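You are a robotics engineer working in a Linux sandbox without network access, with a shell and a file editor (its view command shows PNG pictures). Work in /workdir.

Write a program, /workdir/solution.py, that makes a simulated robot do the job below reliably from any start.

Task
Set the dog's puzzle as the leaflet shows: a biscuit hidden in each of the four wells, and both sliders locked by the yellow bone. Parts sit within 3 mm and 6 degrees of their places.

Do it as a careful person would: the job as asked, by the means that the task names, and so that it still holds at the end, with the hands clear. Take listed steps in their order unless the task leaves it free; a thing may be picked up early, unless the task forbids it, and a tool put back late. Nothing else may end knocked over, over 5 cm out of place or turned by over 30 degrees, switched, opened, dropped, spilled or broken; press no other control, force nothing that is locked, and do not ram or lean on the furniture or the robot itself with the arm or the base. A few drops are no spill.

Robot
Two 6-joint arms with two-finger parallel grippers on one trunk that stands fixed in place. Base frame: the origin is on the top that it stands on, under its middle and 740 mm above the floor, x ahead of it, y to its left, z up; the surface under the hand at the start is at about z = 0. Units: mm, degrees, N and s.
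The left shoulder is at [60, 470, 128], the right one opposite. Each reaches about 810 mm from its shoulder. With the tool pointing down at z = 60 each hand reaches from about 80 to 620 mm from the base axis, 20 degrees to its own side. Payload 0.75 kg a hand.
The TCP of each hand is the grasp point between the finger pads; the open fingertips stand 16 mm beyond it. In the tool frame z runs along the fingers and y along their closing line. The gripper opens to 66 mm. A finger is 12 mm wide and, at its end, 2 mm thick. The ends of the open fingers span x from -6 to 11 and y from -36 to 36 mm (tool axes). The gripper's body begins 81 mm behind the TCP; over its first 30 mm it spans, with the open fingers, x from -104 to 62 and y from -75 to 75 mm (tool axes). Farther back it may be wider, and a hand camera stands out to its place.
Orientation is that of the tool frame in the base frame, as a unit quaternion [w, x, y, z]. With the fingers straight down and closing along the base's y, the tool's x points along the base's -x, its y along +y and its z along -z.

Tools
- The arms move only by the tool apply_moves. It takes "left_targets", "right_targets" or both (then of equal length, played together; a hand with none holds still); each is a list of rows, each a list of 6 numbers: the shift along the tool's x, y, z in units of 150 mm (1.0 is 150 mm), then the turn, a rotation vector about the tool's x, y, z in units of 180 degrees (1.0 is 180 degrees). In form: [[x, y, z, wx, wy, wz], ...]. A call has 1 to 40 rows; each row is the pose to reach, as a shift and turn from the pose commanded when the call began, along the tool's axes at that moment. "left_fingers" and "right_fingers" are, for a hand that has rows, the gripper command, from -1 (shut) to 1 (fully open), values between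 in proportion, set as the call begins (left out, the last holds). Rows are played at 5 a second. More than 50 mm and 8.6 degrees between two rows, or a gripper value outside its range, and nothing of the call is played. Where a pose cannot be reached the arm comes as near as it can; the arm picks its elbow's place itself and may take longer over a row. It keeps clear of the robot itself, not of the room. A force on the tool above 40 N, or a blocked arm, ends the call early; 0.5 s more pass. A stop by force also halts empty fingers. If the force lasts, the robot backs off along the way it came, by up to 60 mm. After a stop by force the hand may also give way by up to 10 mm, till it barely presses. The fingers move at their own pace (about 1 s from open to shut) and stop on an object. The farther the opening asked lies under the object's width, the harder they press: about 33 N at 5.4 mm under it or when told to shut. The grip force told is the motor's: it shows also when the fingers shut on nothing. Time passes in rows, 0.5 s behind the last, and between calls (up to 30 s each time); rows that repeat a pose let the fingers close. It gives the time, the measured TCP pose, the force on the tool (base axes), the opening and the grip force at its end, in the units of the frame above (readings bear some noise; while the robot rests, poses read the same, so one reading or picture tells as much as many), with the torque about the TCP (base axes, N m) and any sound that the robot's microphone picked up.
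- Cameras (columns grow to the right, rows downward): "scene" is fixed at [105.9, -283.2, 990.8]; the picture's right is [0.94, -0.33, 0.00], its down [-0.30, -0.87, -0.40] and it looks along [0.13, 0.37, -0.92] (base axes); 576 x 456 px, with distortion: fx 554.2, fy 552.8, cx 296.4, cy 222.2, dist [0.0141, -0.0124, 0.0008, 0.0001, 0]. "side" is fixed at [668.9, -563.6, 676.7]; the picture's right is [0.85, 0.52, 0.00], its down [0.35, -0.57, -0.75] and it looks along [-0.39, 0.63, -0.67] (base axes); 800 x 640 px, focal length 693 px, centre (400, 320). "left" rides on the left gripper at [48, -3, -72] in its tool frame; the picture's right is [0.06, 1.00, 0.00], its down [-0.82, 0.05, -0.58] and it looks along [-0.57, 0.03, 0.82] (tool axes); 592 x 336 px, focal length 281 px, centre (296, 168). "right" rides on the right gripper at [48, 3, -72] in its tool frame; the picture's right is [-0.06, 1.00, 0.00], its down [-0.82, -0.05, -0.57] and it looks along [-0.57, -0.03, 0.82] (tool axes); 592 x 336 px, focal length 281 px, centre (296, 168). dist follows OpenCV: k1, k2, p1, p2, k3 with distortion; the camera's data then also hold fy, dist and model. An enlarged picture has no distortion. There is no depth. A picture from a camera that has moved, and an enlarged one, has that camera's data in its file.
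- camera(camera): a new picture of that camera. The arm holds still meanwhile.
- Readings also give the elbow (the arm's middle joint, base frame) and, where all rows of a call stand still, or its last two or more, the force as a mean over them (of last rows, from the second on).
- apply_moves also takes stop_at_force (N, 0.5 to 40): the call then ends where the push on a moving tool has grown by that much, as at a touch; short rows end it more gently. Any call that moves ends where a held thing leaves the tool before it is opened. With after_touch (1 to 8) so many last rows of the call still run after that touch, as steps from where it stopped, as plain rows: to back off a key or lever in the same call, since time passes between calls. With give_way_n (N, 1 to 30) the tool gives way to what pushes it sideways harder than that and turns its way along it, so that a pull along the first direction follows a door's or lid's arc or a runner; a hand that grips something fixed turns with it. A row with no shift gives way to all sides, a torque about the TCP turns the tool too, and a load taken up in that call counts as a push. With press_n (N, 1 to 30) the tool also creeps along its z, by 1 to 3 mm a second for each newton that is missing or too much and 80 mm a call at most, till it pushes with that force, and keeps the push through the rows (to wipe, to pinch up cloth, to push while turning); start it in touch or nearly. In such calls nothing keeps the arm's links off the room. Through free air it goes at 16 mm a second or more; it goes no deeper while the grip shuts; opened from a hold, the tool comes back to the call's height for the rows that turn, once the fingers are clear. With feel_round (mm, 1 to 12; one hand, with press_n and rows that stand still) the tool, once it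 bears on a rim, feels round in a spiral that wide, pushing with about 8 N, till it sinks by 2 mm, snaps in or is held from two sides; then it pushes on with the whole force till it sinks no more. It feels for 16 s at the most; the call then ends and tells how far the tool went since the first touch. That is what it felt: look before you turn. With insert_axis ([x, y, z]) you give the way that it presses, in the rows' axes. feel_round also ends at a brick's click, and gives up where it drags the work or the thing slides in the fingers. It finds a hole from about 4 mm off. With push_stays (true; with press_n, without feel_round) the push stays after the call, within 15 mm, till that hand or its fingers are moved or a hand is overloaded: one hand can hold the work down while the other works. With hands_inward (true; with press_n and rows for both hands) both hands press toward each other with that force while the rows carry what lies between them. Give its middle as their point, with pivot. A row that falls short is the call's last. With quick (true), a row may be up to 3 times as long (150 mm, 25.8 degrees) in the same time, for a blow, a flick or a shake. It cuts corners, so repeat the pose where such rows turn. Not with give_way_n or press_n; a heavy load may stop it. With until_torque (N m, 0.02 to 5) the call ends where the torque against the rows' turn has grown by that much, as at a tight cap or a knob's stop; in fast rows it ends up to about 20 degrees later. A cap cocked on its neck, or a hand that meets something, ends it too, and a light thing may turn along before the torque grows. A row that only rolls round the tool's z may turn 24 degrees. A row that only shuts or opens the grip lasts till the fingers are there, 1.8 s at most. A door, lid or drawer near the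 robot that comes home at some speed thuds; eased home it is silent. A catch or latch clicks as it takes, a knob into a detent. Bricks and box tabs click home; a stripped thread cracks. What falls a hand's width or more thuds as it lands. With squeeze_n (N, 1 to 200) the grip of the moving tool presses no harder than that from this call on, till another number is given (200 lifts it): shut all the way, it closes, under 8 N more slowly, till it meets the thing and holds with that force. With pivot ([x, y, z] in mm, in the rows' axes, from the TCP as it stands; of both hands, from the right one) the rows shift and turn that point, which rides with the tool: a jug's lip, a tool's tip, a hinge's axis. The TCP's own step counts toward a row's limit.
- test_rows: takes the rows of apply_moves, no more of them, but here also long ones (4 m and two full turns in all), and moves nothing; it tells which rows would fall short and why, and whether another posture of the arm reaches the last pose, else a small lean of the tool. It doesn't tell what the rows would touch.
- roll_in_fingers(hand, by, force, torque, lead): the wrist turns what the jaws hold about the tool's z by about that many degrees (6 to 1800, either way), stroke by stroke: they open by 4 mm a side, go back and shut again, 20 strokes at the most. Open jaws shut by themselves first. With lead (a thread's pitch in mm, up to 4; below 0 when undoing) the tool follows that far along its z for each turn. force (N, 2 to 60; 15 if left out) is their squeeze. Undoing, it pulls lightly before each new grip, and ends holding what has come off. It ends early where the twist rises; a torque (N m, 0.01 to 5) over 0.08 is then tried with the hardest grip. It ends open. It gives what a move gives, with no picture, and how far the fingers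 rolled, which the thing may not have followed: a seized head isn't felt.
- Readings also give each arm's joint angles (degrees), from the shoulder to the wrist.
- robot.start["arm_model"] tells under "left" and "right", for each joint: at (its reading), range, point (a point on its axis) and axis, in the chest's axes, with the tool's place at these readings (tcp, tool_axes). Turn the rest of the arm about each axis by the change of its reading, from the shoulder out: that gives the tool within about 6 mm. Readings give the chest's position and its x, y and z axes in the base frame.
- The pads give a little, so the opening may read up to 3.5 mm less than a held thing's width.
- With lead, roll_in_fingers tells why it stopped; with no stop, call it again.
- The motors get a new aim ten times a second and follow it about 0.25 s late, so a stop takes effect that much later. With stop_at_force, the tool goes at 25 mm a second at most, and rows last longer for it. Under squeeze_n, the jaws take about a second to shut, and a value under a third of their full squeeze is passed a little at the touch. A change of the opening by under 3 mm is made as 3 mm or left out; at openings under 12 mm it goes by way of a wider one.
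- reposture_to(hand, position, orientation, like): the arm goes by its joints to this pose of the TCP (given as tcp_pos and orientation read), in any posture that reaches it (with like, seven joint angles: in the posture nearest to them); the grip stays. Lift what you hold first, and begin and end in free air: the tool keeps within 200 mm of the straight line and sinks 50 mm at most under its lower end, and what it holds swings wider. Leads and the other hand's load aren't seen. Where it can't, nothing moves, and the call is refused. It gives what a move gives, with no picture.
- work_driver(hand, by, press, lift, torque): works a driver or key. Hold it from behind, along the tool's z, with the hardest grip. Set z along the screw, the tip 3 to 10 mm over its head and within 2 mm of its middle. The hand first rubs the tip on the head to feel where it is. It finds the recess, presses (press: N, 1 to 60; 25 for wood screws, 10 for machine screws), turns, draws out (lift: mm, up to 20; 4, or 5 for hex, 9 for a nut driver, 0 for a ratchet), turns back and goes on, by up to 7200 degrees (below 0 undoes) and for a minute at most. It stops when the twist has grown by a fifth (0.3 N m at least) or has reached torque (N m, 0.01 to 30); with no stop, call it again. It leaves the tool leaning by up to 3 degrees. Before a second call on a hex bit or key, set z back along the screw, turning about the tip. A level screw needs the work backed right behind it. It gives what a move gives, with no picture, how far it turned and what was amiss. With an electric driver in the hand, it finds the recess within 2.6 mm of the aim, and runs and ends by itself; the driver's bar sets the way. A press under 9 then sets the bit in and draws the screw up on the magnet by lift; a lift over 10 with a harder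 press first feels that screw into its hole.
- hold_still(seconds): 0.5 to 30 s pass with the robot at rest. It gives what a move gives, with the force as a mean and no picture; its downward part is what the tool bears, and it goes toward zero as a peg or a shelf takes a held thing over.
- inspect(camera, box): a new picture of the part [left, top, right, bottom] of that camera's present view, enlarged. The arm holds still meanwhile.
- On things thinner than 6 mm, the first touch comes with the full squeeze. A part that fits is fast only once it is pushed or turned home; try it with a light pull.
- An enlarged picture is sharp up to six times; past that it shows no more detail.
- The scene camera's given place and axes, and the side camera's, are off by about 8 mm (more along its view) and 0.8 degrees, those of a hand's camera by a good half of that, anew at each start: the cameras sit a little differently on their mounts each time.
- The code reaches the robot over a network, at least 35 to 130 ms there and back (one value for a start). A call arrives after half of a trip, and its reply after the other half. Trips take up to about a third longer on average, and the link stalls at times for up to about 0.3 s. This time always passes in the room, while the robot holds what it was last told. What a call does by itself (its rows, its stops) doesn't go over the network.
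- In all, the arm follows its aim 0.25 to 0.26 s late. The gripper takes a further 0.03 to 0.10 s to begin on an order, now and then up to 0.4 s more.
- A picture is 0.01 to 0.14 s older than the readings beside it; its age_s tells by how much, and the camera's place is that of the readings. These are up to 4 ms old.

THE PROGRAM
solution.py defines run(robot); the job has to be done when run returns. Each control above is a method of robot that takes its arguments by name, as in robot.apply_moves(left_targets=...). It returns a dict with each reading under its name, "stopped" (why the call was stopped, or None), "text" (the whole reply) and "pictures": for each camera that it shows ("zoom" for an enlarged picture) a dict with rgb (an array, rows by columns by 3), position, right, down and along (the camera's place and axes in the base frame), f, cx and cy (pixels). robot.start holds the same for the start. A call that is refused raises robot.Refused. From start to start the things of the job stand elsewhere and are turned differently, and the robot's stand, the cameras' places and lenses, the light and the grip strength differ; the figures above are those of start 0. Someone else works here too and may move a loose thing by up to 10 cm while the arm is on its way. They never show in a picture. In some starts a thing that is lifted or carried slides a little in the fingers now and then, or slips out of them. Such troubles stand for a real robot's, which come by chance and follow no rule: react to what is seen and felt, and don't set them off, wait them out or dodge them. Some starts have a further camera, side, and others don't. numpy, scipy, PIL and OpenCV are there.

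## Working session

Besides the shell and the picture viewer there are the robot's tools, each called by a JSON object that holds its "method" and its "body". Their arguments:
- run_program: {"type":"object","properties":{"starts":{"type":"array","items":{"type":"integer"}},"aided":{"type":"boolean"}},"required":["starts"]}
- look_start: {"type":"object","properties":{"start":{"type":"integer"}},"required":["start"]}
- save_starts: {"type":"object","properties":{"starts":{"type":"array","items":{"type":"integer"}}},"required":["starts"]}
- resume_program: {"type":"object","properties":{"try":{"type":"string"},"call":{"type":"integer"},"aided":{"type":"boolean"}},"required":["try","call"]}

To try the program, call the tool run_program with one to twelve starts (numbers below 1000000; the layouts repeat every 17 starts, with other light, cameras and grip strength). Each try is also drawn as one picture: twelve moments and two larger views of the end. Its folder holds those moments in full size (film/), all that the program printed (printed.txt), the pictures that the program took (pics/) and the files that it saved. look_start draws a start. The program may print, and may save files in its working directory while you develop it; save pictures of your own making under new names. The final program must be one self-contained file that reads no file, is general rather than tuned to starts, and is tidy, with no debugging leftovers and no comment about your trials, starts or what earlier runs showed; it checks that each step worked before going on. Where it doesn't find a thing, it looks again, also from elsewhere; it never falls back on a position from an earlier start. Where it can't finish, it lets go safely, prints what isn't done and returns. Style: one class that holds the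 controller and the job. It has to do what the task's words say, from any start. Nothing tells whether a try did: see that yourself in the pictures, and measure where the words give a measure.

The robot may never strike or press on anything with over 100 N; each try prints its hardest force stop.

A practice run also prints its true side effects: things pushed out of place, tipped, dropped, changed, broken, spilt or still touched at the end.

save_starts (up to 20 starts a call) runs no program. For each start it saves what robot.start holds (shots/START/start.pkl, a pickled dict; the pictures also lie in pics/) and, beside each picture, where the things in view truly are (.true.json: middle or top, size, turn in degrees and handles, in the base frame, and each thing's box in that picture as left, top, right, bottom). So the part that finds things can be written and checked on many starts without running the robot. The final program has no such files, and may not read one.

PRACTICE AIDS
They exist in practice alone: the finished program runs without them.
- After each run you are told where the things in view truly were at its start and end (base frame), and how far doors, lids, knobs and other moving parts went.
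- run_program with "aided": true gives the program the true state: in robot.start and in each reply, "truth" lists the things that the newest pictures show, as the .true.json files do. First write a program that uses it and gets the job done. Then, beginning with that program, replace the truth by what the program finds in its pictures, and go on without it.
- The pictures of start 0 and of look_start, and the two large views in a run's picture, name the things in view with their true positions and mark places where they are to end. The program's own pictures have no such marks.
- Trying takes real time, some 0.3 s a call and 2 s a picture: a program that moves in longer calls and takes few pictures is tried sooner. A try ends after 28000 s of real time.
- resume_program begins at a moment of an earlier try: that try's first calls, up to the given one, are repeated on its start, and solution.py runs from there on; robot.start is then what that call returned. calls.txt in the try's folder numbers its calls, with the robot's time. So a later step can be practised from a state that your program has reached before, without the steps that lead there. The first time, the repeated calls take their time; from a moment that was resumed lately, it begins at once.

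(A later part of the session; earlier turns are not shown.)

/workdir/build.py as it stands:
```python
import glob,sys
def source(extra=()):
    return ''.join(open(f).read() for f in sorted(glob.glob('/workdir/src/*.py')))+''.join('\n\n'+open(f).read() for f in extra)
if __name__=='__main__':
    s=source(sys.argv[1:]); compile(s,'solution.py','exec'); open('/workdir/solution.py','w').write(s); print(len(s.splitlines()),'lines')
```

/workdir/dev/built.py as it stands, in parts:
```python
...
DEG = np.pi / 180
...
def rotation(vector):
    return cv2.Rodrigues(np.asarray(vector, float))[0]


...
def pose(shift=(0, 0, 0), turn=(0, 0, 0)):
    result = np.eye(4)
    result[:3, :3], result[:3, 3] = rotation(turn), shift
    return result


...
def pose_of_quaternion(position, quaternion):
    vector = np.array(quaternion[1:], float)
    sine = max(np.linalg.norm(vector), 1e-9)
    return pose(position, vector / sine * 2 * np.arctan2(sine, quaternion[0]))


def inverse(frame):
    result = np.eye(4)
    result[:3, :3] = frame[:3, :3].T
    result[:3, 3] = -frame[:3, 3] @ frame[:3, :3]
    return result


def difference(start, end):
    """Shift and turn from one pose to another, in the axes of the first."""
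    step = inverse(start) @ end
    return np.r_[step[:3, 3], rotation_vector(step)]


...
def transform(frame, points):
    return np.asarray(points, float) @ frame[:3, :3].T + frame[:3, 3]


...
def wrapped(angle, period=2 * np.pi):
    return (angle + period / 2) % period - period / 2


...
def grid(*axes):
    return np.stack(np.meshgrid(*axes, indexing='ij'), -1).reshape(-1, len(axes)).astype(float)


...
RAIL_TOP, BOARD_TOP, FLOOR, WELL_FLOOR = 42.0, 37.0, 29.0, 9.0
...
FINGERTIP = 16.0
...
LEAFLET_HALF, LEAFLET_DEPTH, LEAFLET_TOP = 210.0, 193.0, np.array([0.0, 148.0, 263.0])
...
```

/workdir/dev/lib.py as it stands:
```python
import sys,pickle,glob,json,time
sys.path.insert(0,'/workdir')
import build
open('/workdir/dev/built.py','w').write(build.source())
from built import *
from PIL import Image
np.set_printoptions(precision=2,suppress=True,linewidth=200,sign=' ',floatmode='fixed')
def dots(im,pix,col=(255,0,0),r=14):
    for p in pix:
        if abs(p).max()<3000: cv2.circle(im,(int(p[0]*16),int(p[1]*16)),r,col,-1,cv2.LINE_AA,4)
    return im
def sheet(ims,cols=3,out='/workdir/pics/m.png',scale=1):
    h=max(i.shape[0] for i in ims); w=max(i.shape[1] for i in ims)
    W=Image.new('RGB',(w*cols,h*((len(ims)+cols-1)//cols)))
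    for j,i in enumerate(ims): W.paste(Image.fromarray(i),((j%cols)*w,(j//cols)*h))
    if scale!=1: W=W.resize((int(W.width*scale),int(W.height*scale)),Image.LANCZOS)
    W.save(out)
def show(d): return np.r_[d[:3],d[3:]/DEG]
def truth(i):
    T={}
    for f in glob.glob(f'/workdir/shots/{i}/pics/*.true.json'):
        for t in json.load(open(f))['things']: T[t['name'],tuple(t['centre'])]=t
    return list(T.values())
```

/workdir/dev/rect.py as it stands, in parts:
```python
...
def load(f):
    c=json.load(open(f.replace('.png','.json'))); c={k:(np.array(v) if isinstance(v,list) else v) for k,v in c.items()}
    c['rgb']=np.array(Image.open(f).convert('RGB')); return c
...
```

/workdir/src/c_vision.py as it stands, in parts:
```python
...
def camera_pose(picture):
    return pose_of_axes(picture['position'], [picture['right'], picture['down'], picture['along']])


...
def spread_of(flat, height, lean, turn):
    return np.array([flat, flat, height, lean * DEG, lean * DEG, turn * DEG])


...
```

View /workdir/pics/m2.png

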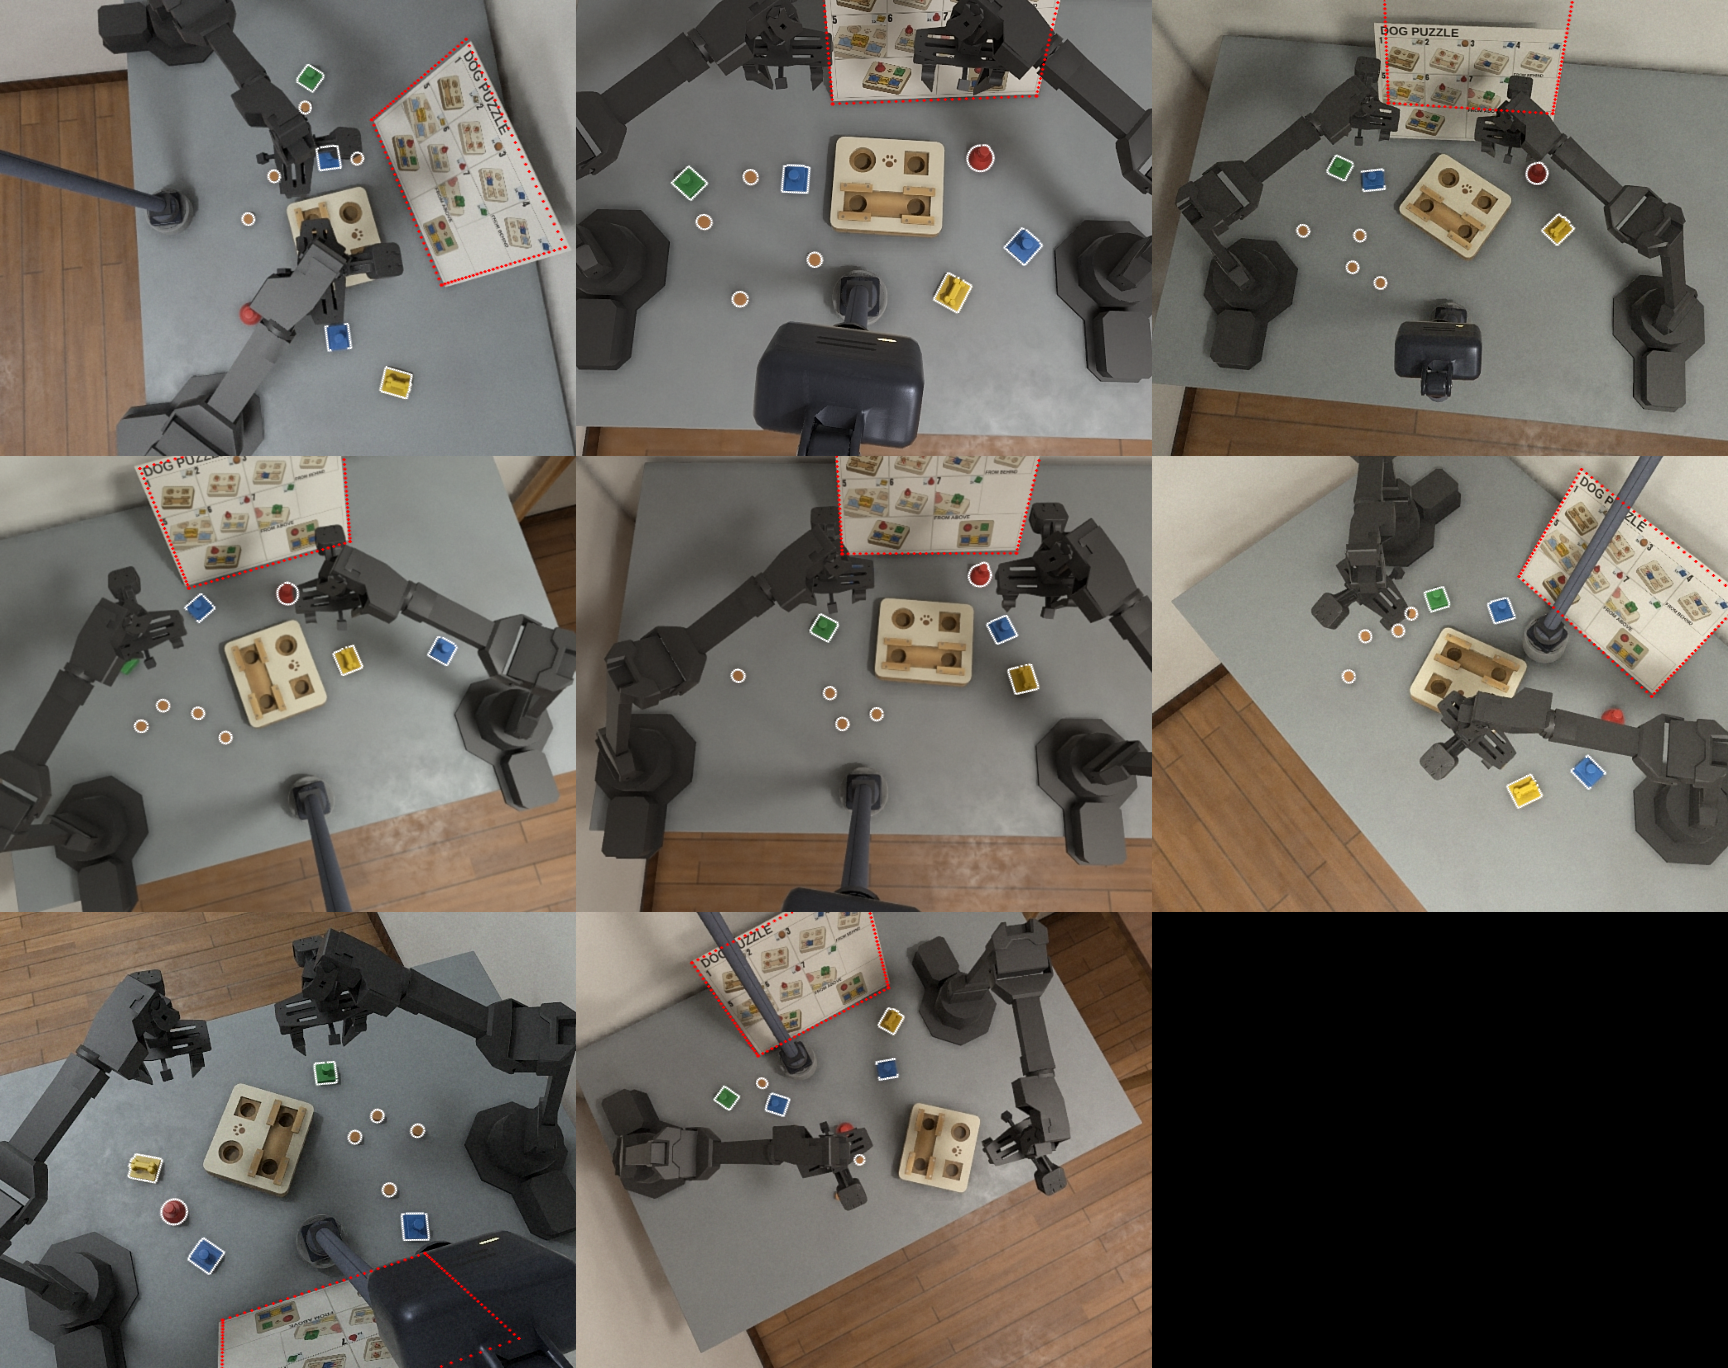

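```bash
cd /workdir && cat > src/d_arm.py <<'E'


# ---------------------------------------------------------------- the arms

JOINTS = [0, 1, 3, 4, 5, 6]
AXES = np.array([-Z, Y, Y, -X, Y, -X])
FLANGE = pose(turn=Y * np.pi / 2)
FULL_OPENING = 66.0
STIFFNESS = np.array([43, 265, 227, 10.4, 37, 10.4]) * 1000
# How far a joint's aim leads the joint while it turns backward and forward, and the least turn worth asking for.
USUAL_LEAD = np.array([[-0.15, -2.1, -0.45, -0.05, -1.15, -0.25], [0.15, 0.4, 0.9, 0.25, -0.55, 0.25]]) * DEG
LEAST_TURN = np.array([0.05, 0.25, 0.12, 0.15, 0.12, 0.3]) * DEG
# Spread of the errors in an arm's readings: one offset for each joint, then a shift and a turn of the tool.
ERROR_SPREAD = np.r_[np.array([1.5, 0.35, 0.4, 3, 1.5, 2.5]) * DEG, 1.2, 0.3, 0.5, np.full(3, 0.25 * DEG)]


def arm_of(start, side):
    model = start['arm_model'][side]
    points = np.array(model['point'])[JOINTS] + start['chest position']
    at, shoulder = np.array(model['at'])[JOINTS] * DEG, points[1]
    upper, fore = (link @ rotation(-Z * at[0]) for link in (points[2] - shoulder, points[4] - points[2]))
    rise, slope = np.arctan2(upper[2], upper[0]), np.arctan2(fore[2], fore[0])
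    return Record(side=side, shoulder=shoulder, upper=np.linalg.norm(upper), fore=np.linalg.norm(fore),
                  hand=np.linalg.norm(np.array(model['tcp']) + start['chest position'] - points[4]),
                  zero=np.array([0, -rise - at[1], rise - slope - at[2], 0, 0, 0]),
                  limits=np.array([model['range'][i] for i in JOINTS]).T * DEG, errors=np.zeros(12),
                  lead=USUAL_LEAD.copy(), held=None, parked=False)


def links(arm, joints):
    frames = [pose(arm.shoulder)]
    for length, axis, angle in zip((0, 0, arm.upper, arm.fore, 0, 0), AXES, joints + arm.zero):
        frames.append(frames[-1] @ pose(X * length, axis * angle))
    return frames[1:] + [frames[-1] @ pose(X * arm.hand) @ FLANGE]


def tool_of(arm, joints):
    return links(arm, joints)[-1]


def stretch(arm, tool):
    return np.linalg.norm(tool[:3, 3] - arm.hand * tool[:3, 2] - arm.shoulder) / (arm.upper + arm.fore)


def joints_of(arm, tool):
    """Joint angles for a tool pose, elbow up; the arm comes out straight where the pose is too far."""
    x, y, z = tool[:3, 3] - arm.hand * tool[:3, 2] - arm.shoulder
    span, bearing, pitch = np.sqrt(x * x + y * y + z * z), np.arctan2(y, x), np.arctan2(z, np.hypot(x, y))
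    rise, slope = (pitch + s * np.arccos(np.clip((a * a + span * span - b * b) / (2 * a * span), -1, 1))
                   for s, a, b in ((1, arm.upper, arm.fore), (-1, arm.fore, arm.upper)))
    wrist = rotation(Y * slope) @ rotation(-Z * bearing) @ tool[:3, :3] @ FLANGE[:3, :3].T
    return np.array([-bearing, -rise, rise - slope, -np.arctan2(wrist[1, 0], -wrist[2, 0]),
                     np.arccos(np.clip(wrist[0, 0], -1, 1)), -np.arctan2(wrist[0, 1], wrist[0, 2])]) - arm.zero


def true_tool(arm, read_joints, errors):
    return tool_of(arm, read_joints + errors[:6]) @ pose(errors[6:9], errors[9:])


def joints_for(arm, tool):
    """What the joints must read for the tool truly to be there."""
    return joints_of(arm, tool @ inverse(pose(arm.errors[6:9], arm.errors[9:]))) - arm.errors[:6]


def jacobian_of(arm, joints, point):
    frames = np.array(links(arm, joints + arm.errors[:6])[:6])
    axes = np.einsum('nij,nj->ni', frames[:, :3, :3], AXES)
    return np.vstack([np.cross(axes, point - frames[:, :3, 3]).T, axes.T])


def within_reach(arm, tool, joints):
    room = np.minimum(joints - arm.limits[0], arm.limits[1] - joints).min()
    return stretch(arm, tool) < 0.975 and room > 7 * DEG and joints[4] > 15 * DEG


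def pointing_down(point, yaw, lean=0.0):
    """A tool pose whose fingers lean toward yaw, with the camera on the other side."""
    return pose(point, Z * yaw) @ pose(turn=Y * (np.pi - lean))


def course(arm, start, end, pace):
    """Joint angles along a straight line of the tool, pace mm a row at most, easing in and out."""
    first, last = tool_of(arm, start)[:3, 3], tool_of(arm, end)[:3, 3]
    length = max(np.linalg.norm(last - first), 260 * abs(end - start).max())
    count = max(2, int(np.ceil(1.3 * length / pace)))
    path = []
    for share in np.arange(1, count) / count:
        share -= 0.3 * np.sin(2 * np.pi * share) / (2 * np.pi)
        joints = start + (end - start) * share
        tool, point = tool_of(arm, joints), first + (last - first) * share
        swing = wrapped(np.angle(complex(*(point - arm.shoulder)[:2]) / complex(*(tool[:3, 3] - arm.shoulder)[:2])))
        tool = pose(turn=Z * swing) @ tool
        tool[:3, 3] = point
        path.append(joints + wrapped(joints_of(arm, tool) - joints))
    return path + [end]


def calibrated(arms, sightings, board):
    """Both arms' reading errors and the board's pose that best explain the sightings (arm, joints, fit in the tool)."""
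    def solve(moved_at):
        spread = np.r_[ERROR_SPREAD, ERROR_SPREAD, 40, 40, 5 * DEG, 60, 60, 20 * DEG]

        def board_of(values, index):
            x, y, yaw = values[24:27] + values[27:] * (index >= moved_at)
            return board @ pose((x, y, 0), Z * yaw)

        def misses(values):
            rows = [values / spread]
            for index, (arm, joints, fit) in enumerate(sightings):
                errors = values[:12] if arm is arms[0] else values[12:24]
                miss = difference(true_tool(arm, joints, errors) @ fit.pose, board_of(values, index))
                noise = 2 * fit.doubt + np.diag(np.square(spread_of(0.4, 0.4, 0.1, 0.12)))
                rows.append(np.linalg.solve(np.linalg.cholesky(noise), miss))
            return np.concatenate(rows)

        values = np.zeros(len(spread))
        for _ in range(4):
            now = misses(values)
            slopes = np.array([(misses(values + step) - now) * 1000 for step in np.diag(spread) / 1000]).T
            values -= spread * np.linalg.lstsq(slopes, now, rcond=None)[0]
        return np.square(misses(values)).sum(), values, board_of(values, len(sightings) - 1)

    best = solve(len(sightings))
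    if best[0] > 15 * len(sightings):
        best = min([best] + [solve(index) for index in range(1, len(sightings))], key=lambda result: result[0])
    return best[1][:24].reshape(2, 12), best[2]


# ---------------------------------------------------------------- room to move

def hand_points(opening):
    """Points on the gripper in the tool frame, each with the room that it needs."""
    fingers = [(x, s * (opening / 2 + y), FINGERTIP - h, 2 + 0.08 * h) for s in (1, -1) for h in (0, 12, 25, 45, 66)
               for x in (7.7 + 0.192 * h, -2.3 - 0.36 * h) for y in (0.1 * h, 1.6 + 0.463 * h)]
    body = np.vstack([grid((-35, 15, 62), (-75, -38, 0, 38, 75), (-81, -140), (10,)),
                      grid((-112, -72), (-24, 0, 24), (-84, -135), (10,)), [(0, 0, -200, 55)]])
    return np.vstack([fingers, body])


def post_distance(points, posts):
    """Distance of each point from the nearest of some upright cylinders (x, y, radius, height)."""
    beside = np.linalg.norm(points[:, None, :2] - posts[:, :2], axis=2) - posts[:, 2]
    return np.maximum(beside, points[:, None, 2] - posts[:, 3]).min(1)


def board_distance(points, board):
    x, y, z = transform(inverse(board), points).T
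    return np.maximum(np.maximum(abs(x) - 105, abs(y) - 92), z - RAIL_TOP)


def leaflet_distance(points, leaflet):
    x, y, z = transform(inverse(leaflet), points).T
    before_face = (z * LEAFLET_TOP[1] - y * LEAFLET_TOP[2]) / np.linalg.norm(LEAFLET_TOP)
    return np.max([abs(x) - LEAFLET_HALF, before_face, y - LEAFLET_DEPTH, z - LEAFLET_TOP[2]], axis=0) - 8
E
cat > dev/t_kin.py <<'E'
from lib import *
log=pickle.load(open('runs/005_start8/log.pkl','rb'))
print(log[0]['arm_model']['left']['range'])
for h in('left','right'):
    a=arm_of(log[0],h); print(a.upper,a.fore,a.hand,a.zero/DEG,a.limits/DEG); E=[]
    for d in log:
        if d.get('hand')==h:
            T=pose_of_quaternion(d[h+'_tcp_pos'],d[h+'_orientation']); q=joints_of(a,T); E.append(np.r_[q/DEG-np.array(d[h+'_joint angles'])[JOINTS],show(difference(T,tool_of(a,q)))])
    print(np.mean(E,0),np.std(E,0))
print(pointing_down((0,0,0),0,.3)); t=time.time(); [joints_of(a,T) for _ in range(1000)]; print(time.time()-t); t=time.time(); [tool_of(a,q) for _ in range(1000)]; print(time.time()-t)
p=[d for d in log if d['tag']=='picpose'][0]; print({k:v for k,v in p['pics']['left'].items() if k!='rgb'}, p.keys())
for i,d in enumerate(log):
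    if d['tag'].startswith('pic') and d['cam']=='left' and i<30: r=log[i-1]; print(show(difference(pose_of_quaternion(r['left_tcp_pos'],r['left_orientation']),camera_pose(d['pics']['left']))))
E
python3 dev/t_kin.py
```

```text
[[-175.0, 175.0], [-104.0, 70.0], [0.0, 0.0], [2.0, 178.0], [-175.0, 175.0], [-105.0, 126.0], [-175.0, 175.0]]
305.91910695476344 300.04369681764695 199.81213676851561 [  0.00 -78.77 -11.22   0.00   0.00   0.00] [[-175.00 -104.00    2.00 -175.00 -105.00 -175.00]
 [ 175.00   70.00  178.00  175.00  126.00  175.00]]
[ 0.01 -0.02 -0.03  0.00  0.00  0.05  0.00 -0.00  0.00  0.00 -0.00 -0.00] [ 0.06  0.12  0.24  0.06  0.14  0.08  0.00  0.00  0.00  0.00  0.00  0.00]
305.8687463602648 299.98434959177456 199.72345881242893 [   0.00 -120.92 -115.83    0.00    0.00    0.00] [[-175.00 -104.00    2.00 -175.00 -105.00 -175.00]
 [ 175.00   70.00  178.00  175.00  126.00  175.00]]
[-112.69   42.16  104.58    0.07    0.00  -13.26    0.00   -0.00   -0.00   -0.00    0.00    0.00] [  50.57    0.05    0.05   13.43    0.08  118.36    0.00    0.00    0.00    0.00    0.00    0.00]
[[-0.96  0.00  0.30  0.00]
 [ 0.00  1.00  0.00  0.00]
 [-0.30  0.00 -0.96  0.00]
 [ 0.00  0.00  0.00  1.00]]
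0.03271174430847168
0.0625922679901123
{'position': array([ 239.30,   69.50,  156.50]), 'right': array([ 0.90,  0.43, -0.02]), 'down': array([ 0.24, -0.48,  0.84]), 'along': array([ 0.35, -0.77, -0.54]), 'f': 281.2, 'cx': 296.0, 'cy': 168.0, 'age_s': 0.018} dict_keys(['stopped', 'text', 'taken', 'truth', 'pics', 'tag', 'cmd', 'cam'])
[ 47.18  -2.89 -72.01 -28.10 -26.46  83.61]
[ 47.03  -2.83 -71.60 -28.16 -26.40  83.58]
[ 46.94  -2.44 -71.71 -27.95 -26.46  83.58]
[ 46.87  -2.59 -71.52 -28.03 -26.43  83.64]
[ 47.68  -2.67 -71.91 -28.12 -26.46  83.63]
[ 47.81  -2.93 -71.86 -27.98 -26.32  83.58]
[ 47.62  -2.06 -71.44 -28.06 -26.46  83.54]
[ 47.85  -3.06 -71.83 -28.13 -26.45  83.59]
[ 48.26  -2.87 -71.91 -28.14 -26.32  83.49]
[ 47.61  -2.69 -71.61 -28.17 -26.36  83.50]
[ 47.66  -2.84 -71.54 -28.12 -26.49  83.68]
[ 47.11  -2.56 -71.80 -28.12 -26.39  83.52]
[ 47.96  -2.80 -71.08 -28.16 -26.47  83.65]
```

```bash
cd /workdir && python3 - <<'E'
import pickle,numpy as np
log=pickle.load(open('runs/005_start8/log.pkl','rb'))
for h in ('left','right'): print(log[0]['arm_model'][h])
p=[d for d in log if d['tag']=='picpose'][0]['pics']['left']; print(repr(p['position']),p['right'])
E
```

```text
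{'at': [50.93, 11.58, 0.0, 75.45, 0.03, 93.59, 50.81], 'range': [[-175.0, 175.0], [-104.0, 70.0], [0.0, 0.0], [2.0, 178.0], [-175.0, 175.0], [-105.0, 126.0], [-175.0, 175.0]], 'point': [[60.0, 470.0, -48.0], [60.0, 470.0, 0.0], [60.0, 470.0, 0.0], [134.7, 377.9, 282.0], [260.6, 222.9, 292.3], [323.6, 145.3, 297.5], [322.8, 146.2, 192.7]], 'axis': [[0.0, 0.0, -1.0], [0.7764, 0.6303, 0.0], [0.0, 0.0, 0.0], [0.7764, 0.6303, 0.0], [-0.6294, 0.7753, -0.0517], [0.7764, 0.6302, -0.0005], [0.0074, -0.0082, 0.9999]], 'slides': [False, False, False, False, False, False, False], 'tcp': [322.2, 147.0, 97.7], 'tool_axes': [[-1.0, 0.0013, 0.0066], [0.0013, 1.0, 0.0082], [-0.0066, 0.0082, -0.9999]]}
{'at': [52.68, 21.32, 0.0, 61.35, 0.04, 98.21, 52.51], 'range': [[-175.0, 175.0], [-104.0, 70.0], [0.0, 0.0], [2.0, 178.0], [-175.0, 175.0], [-105.0, 126.0], [-175.0, 175.0]], 'point': [[60.0, -470.0, -48.0], [60.0, -470.0, 0.0], [60.0, -470.0, 0.0], [159.8, -339.1, 257.8], [280.0, -181.4, 283.4], [340.2, -102.5, 296.1], [339.2, -103.8, 191.4]], 'axis': [[0.0, 0.0, 1.0], [-0.7952, 0.6063, 0.0], [0.0, 0.0, 0.0], [-0.7952, 0.6063, 0.0], [0.6014, 0.7887, 0.1276], [-0.7953, 0.6063, 0.0007], [-0.0098, -0.0118, -0.9999]], 'slides': [False, False, False, False, False, False, False], 'tcp': [338.3, -104.9, 96.4], 'tool_axes': [[-1.0, -0.0022, 0.0091], [-0.0023, 0.9999, -0.0118], [-0.009, -0.0118, -0.9999]]}
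array([239.3,  69.5, 156.5]) [ 0.903   0.4293 -0.0162]
```

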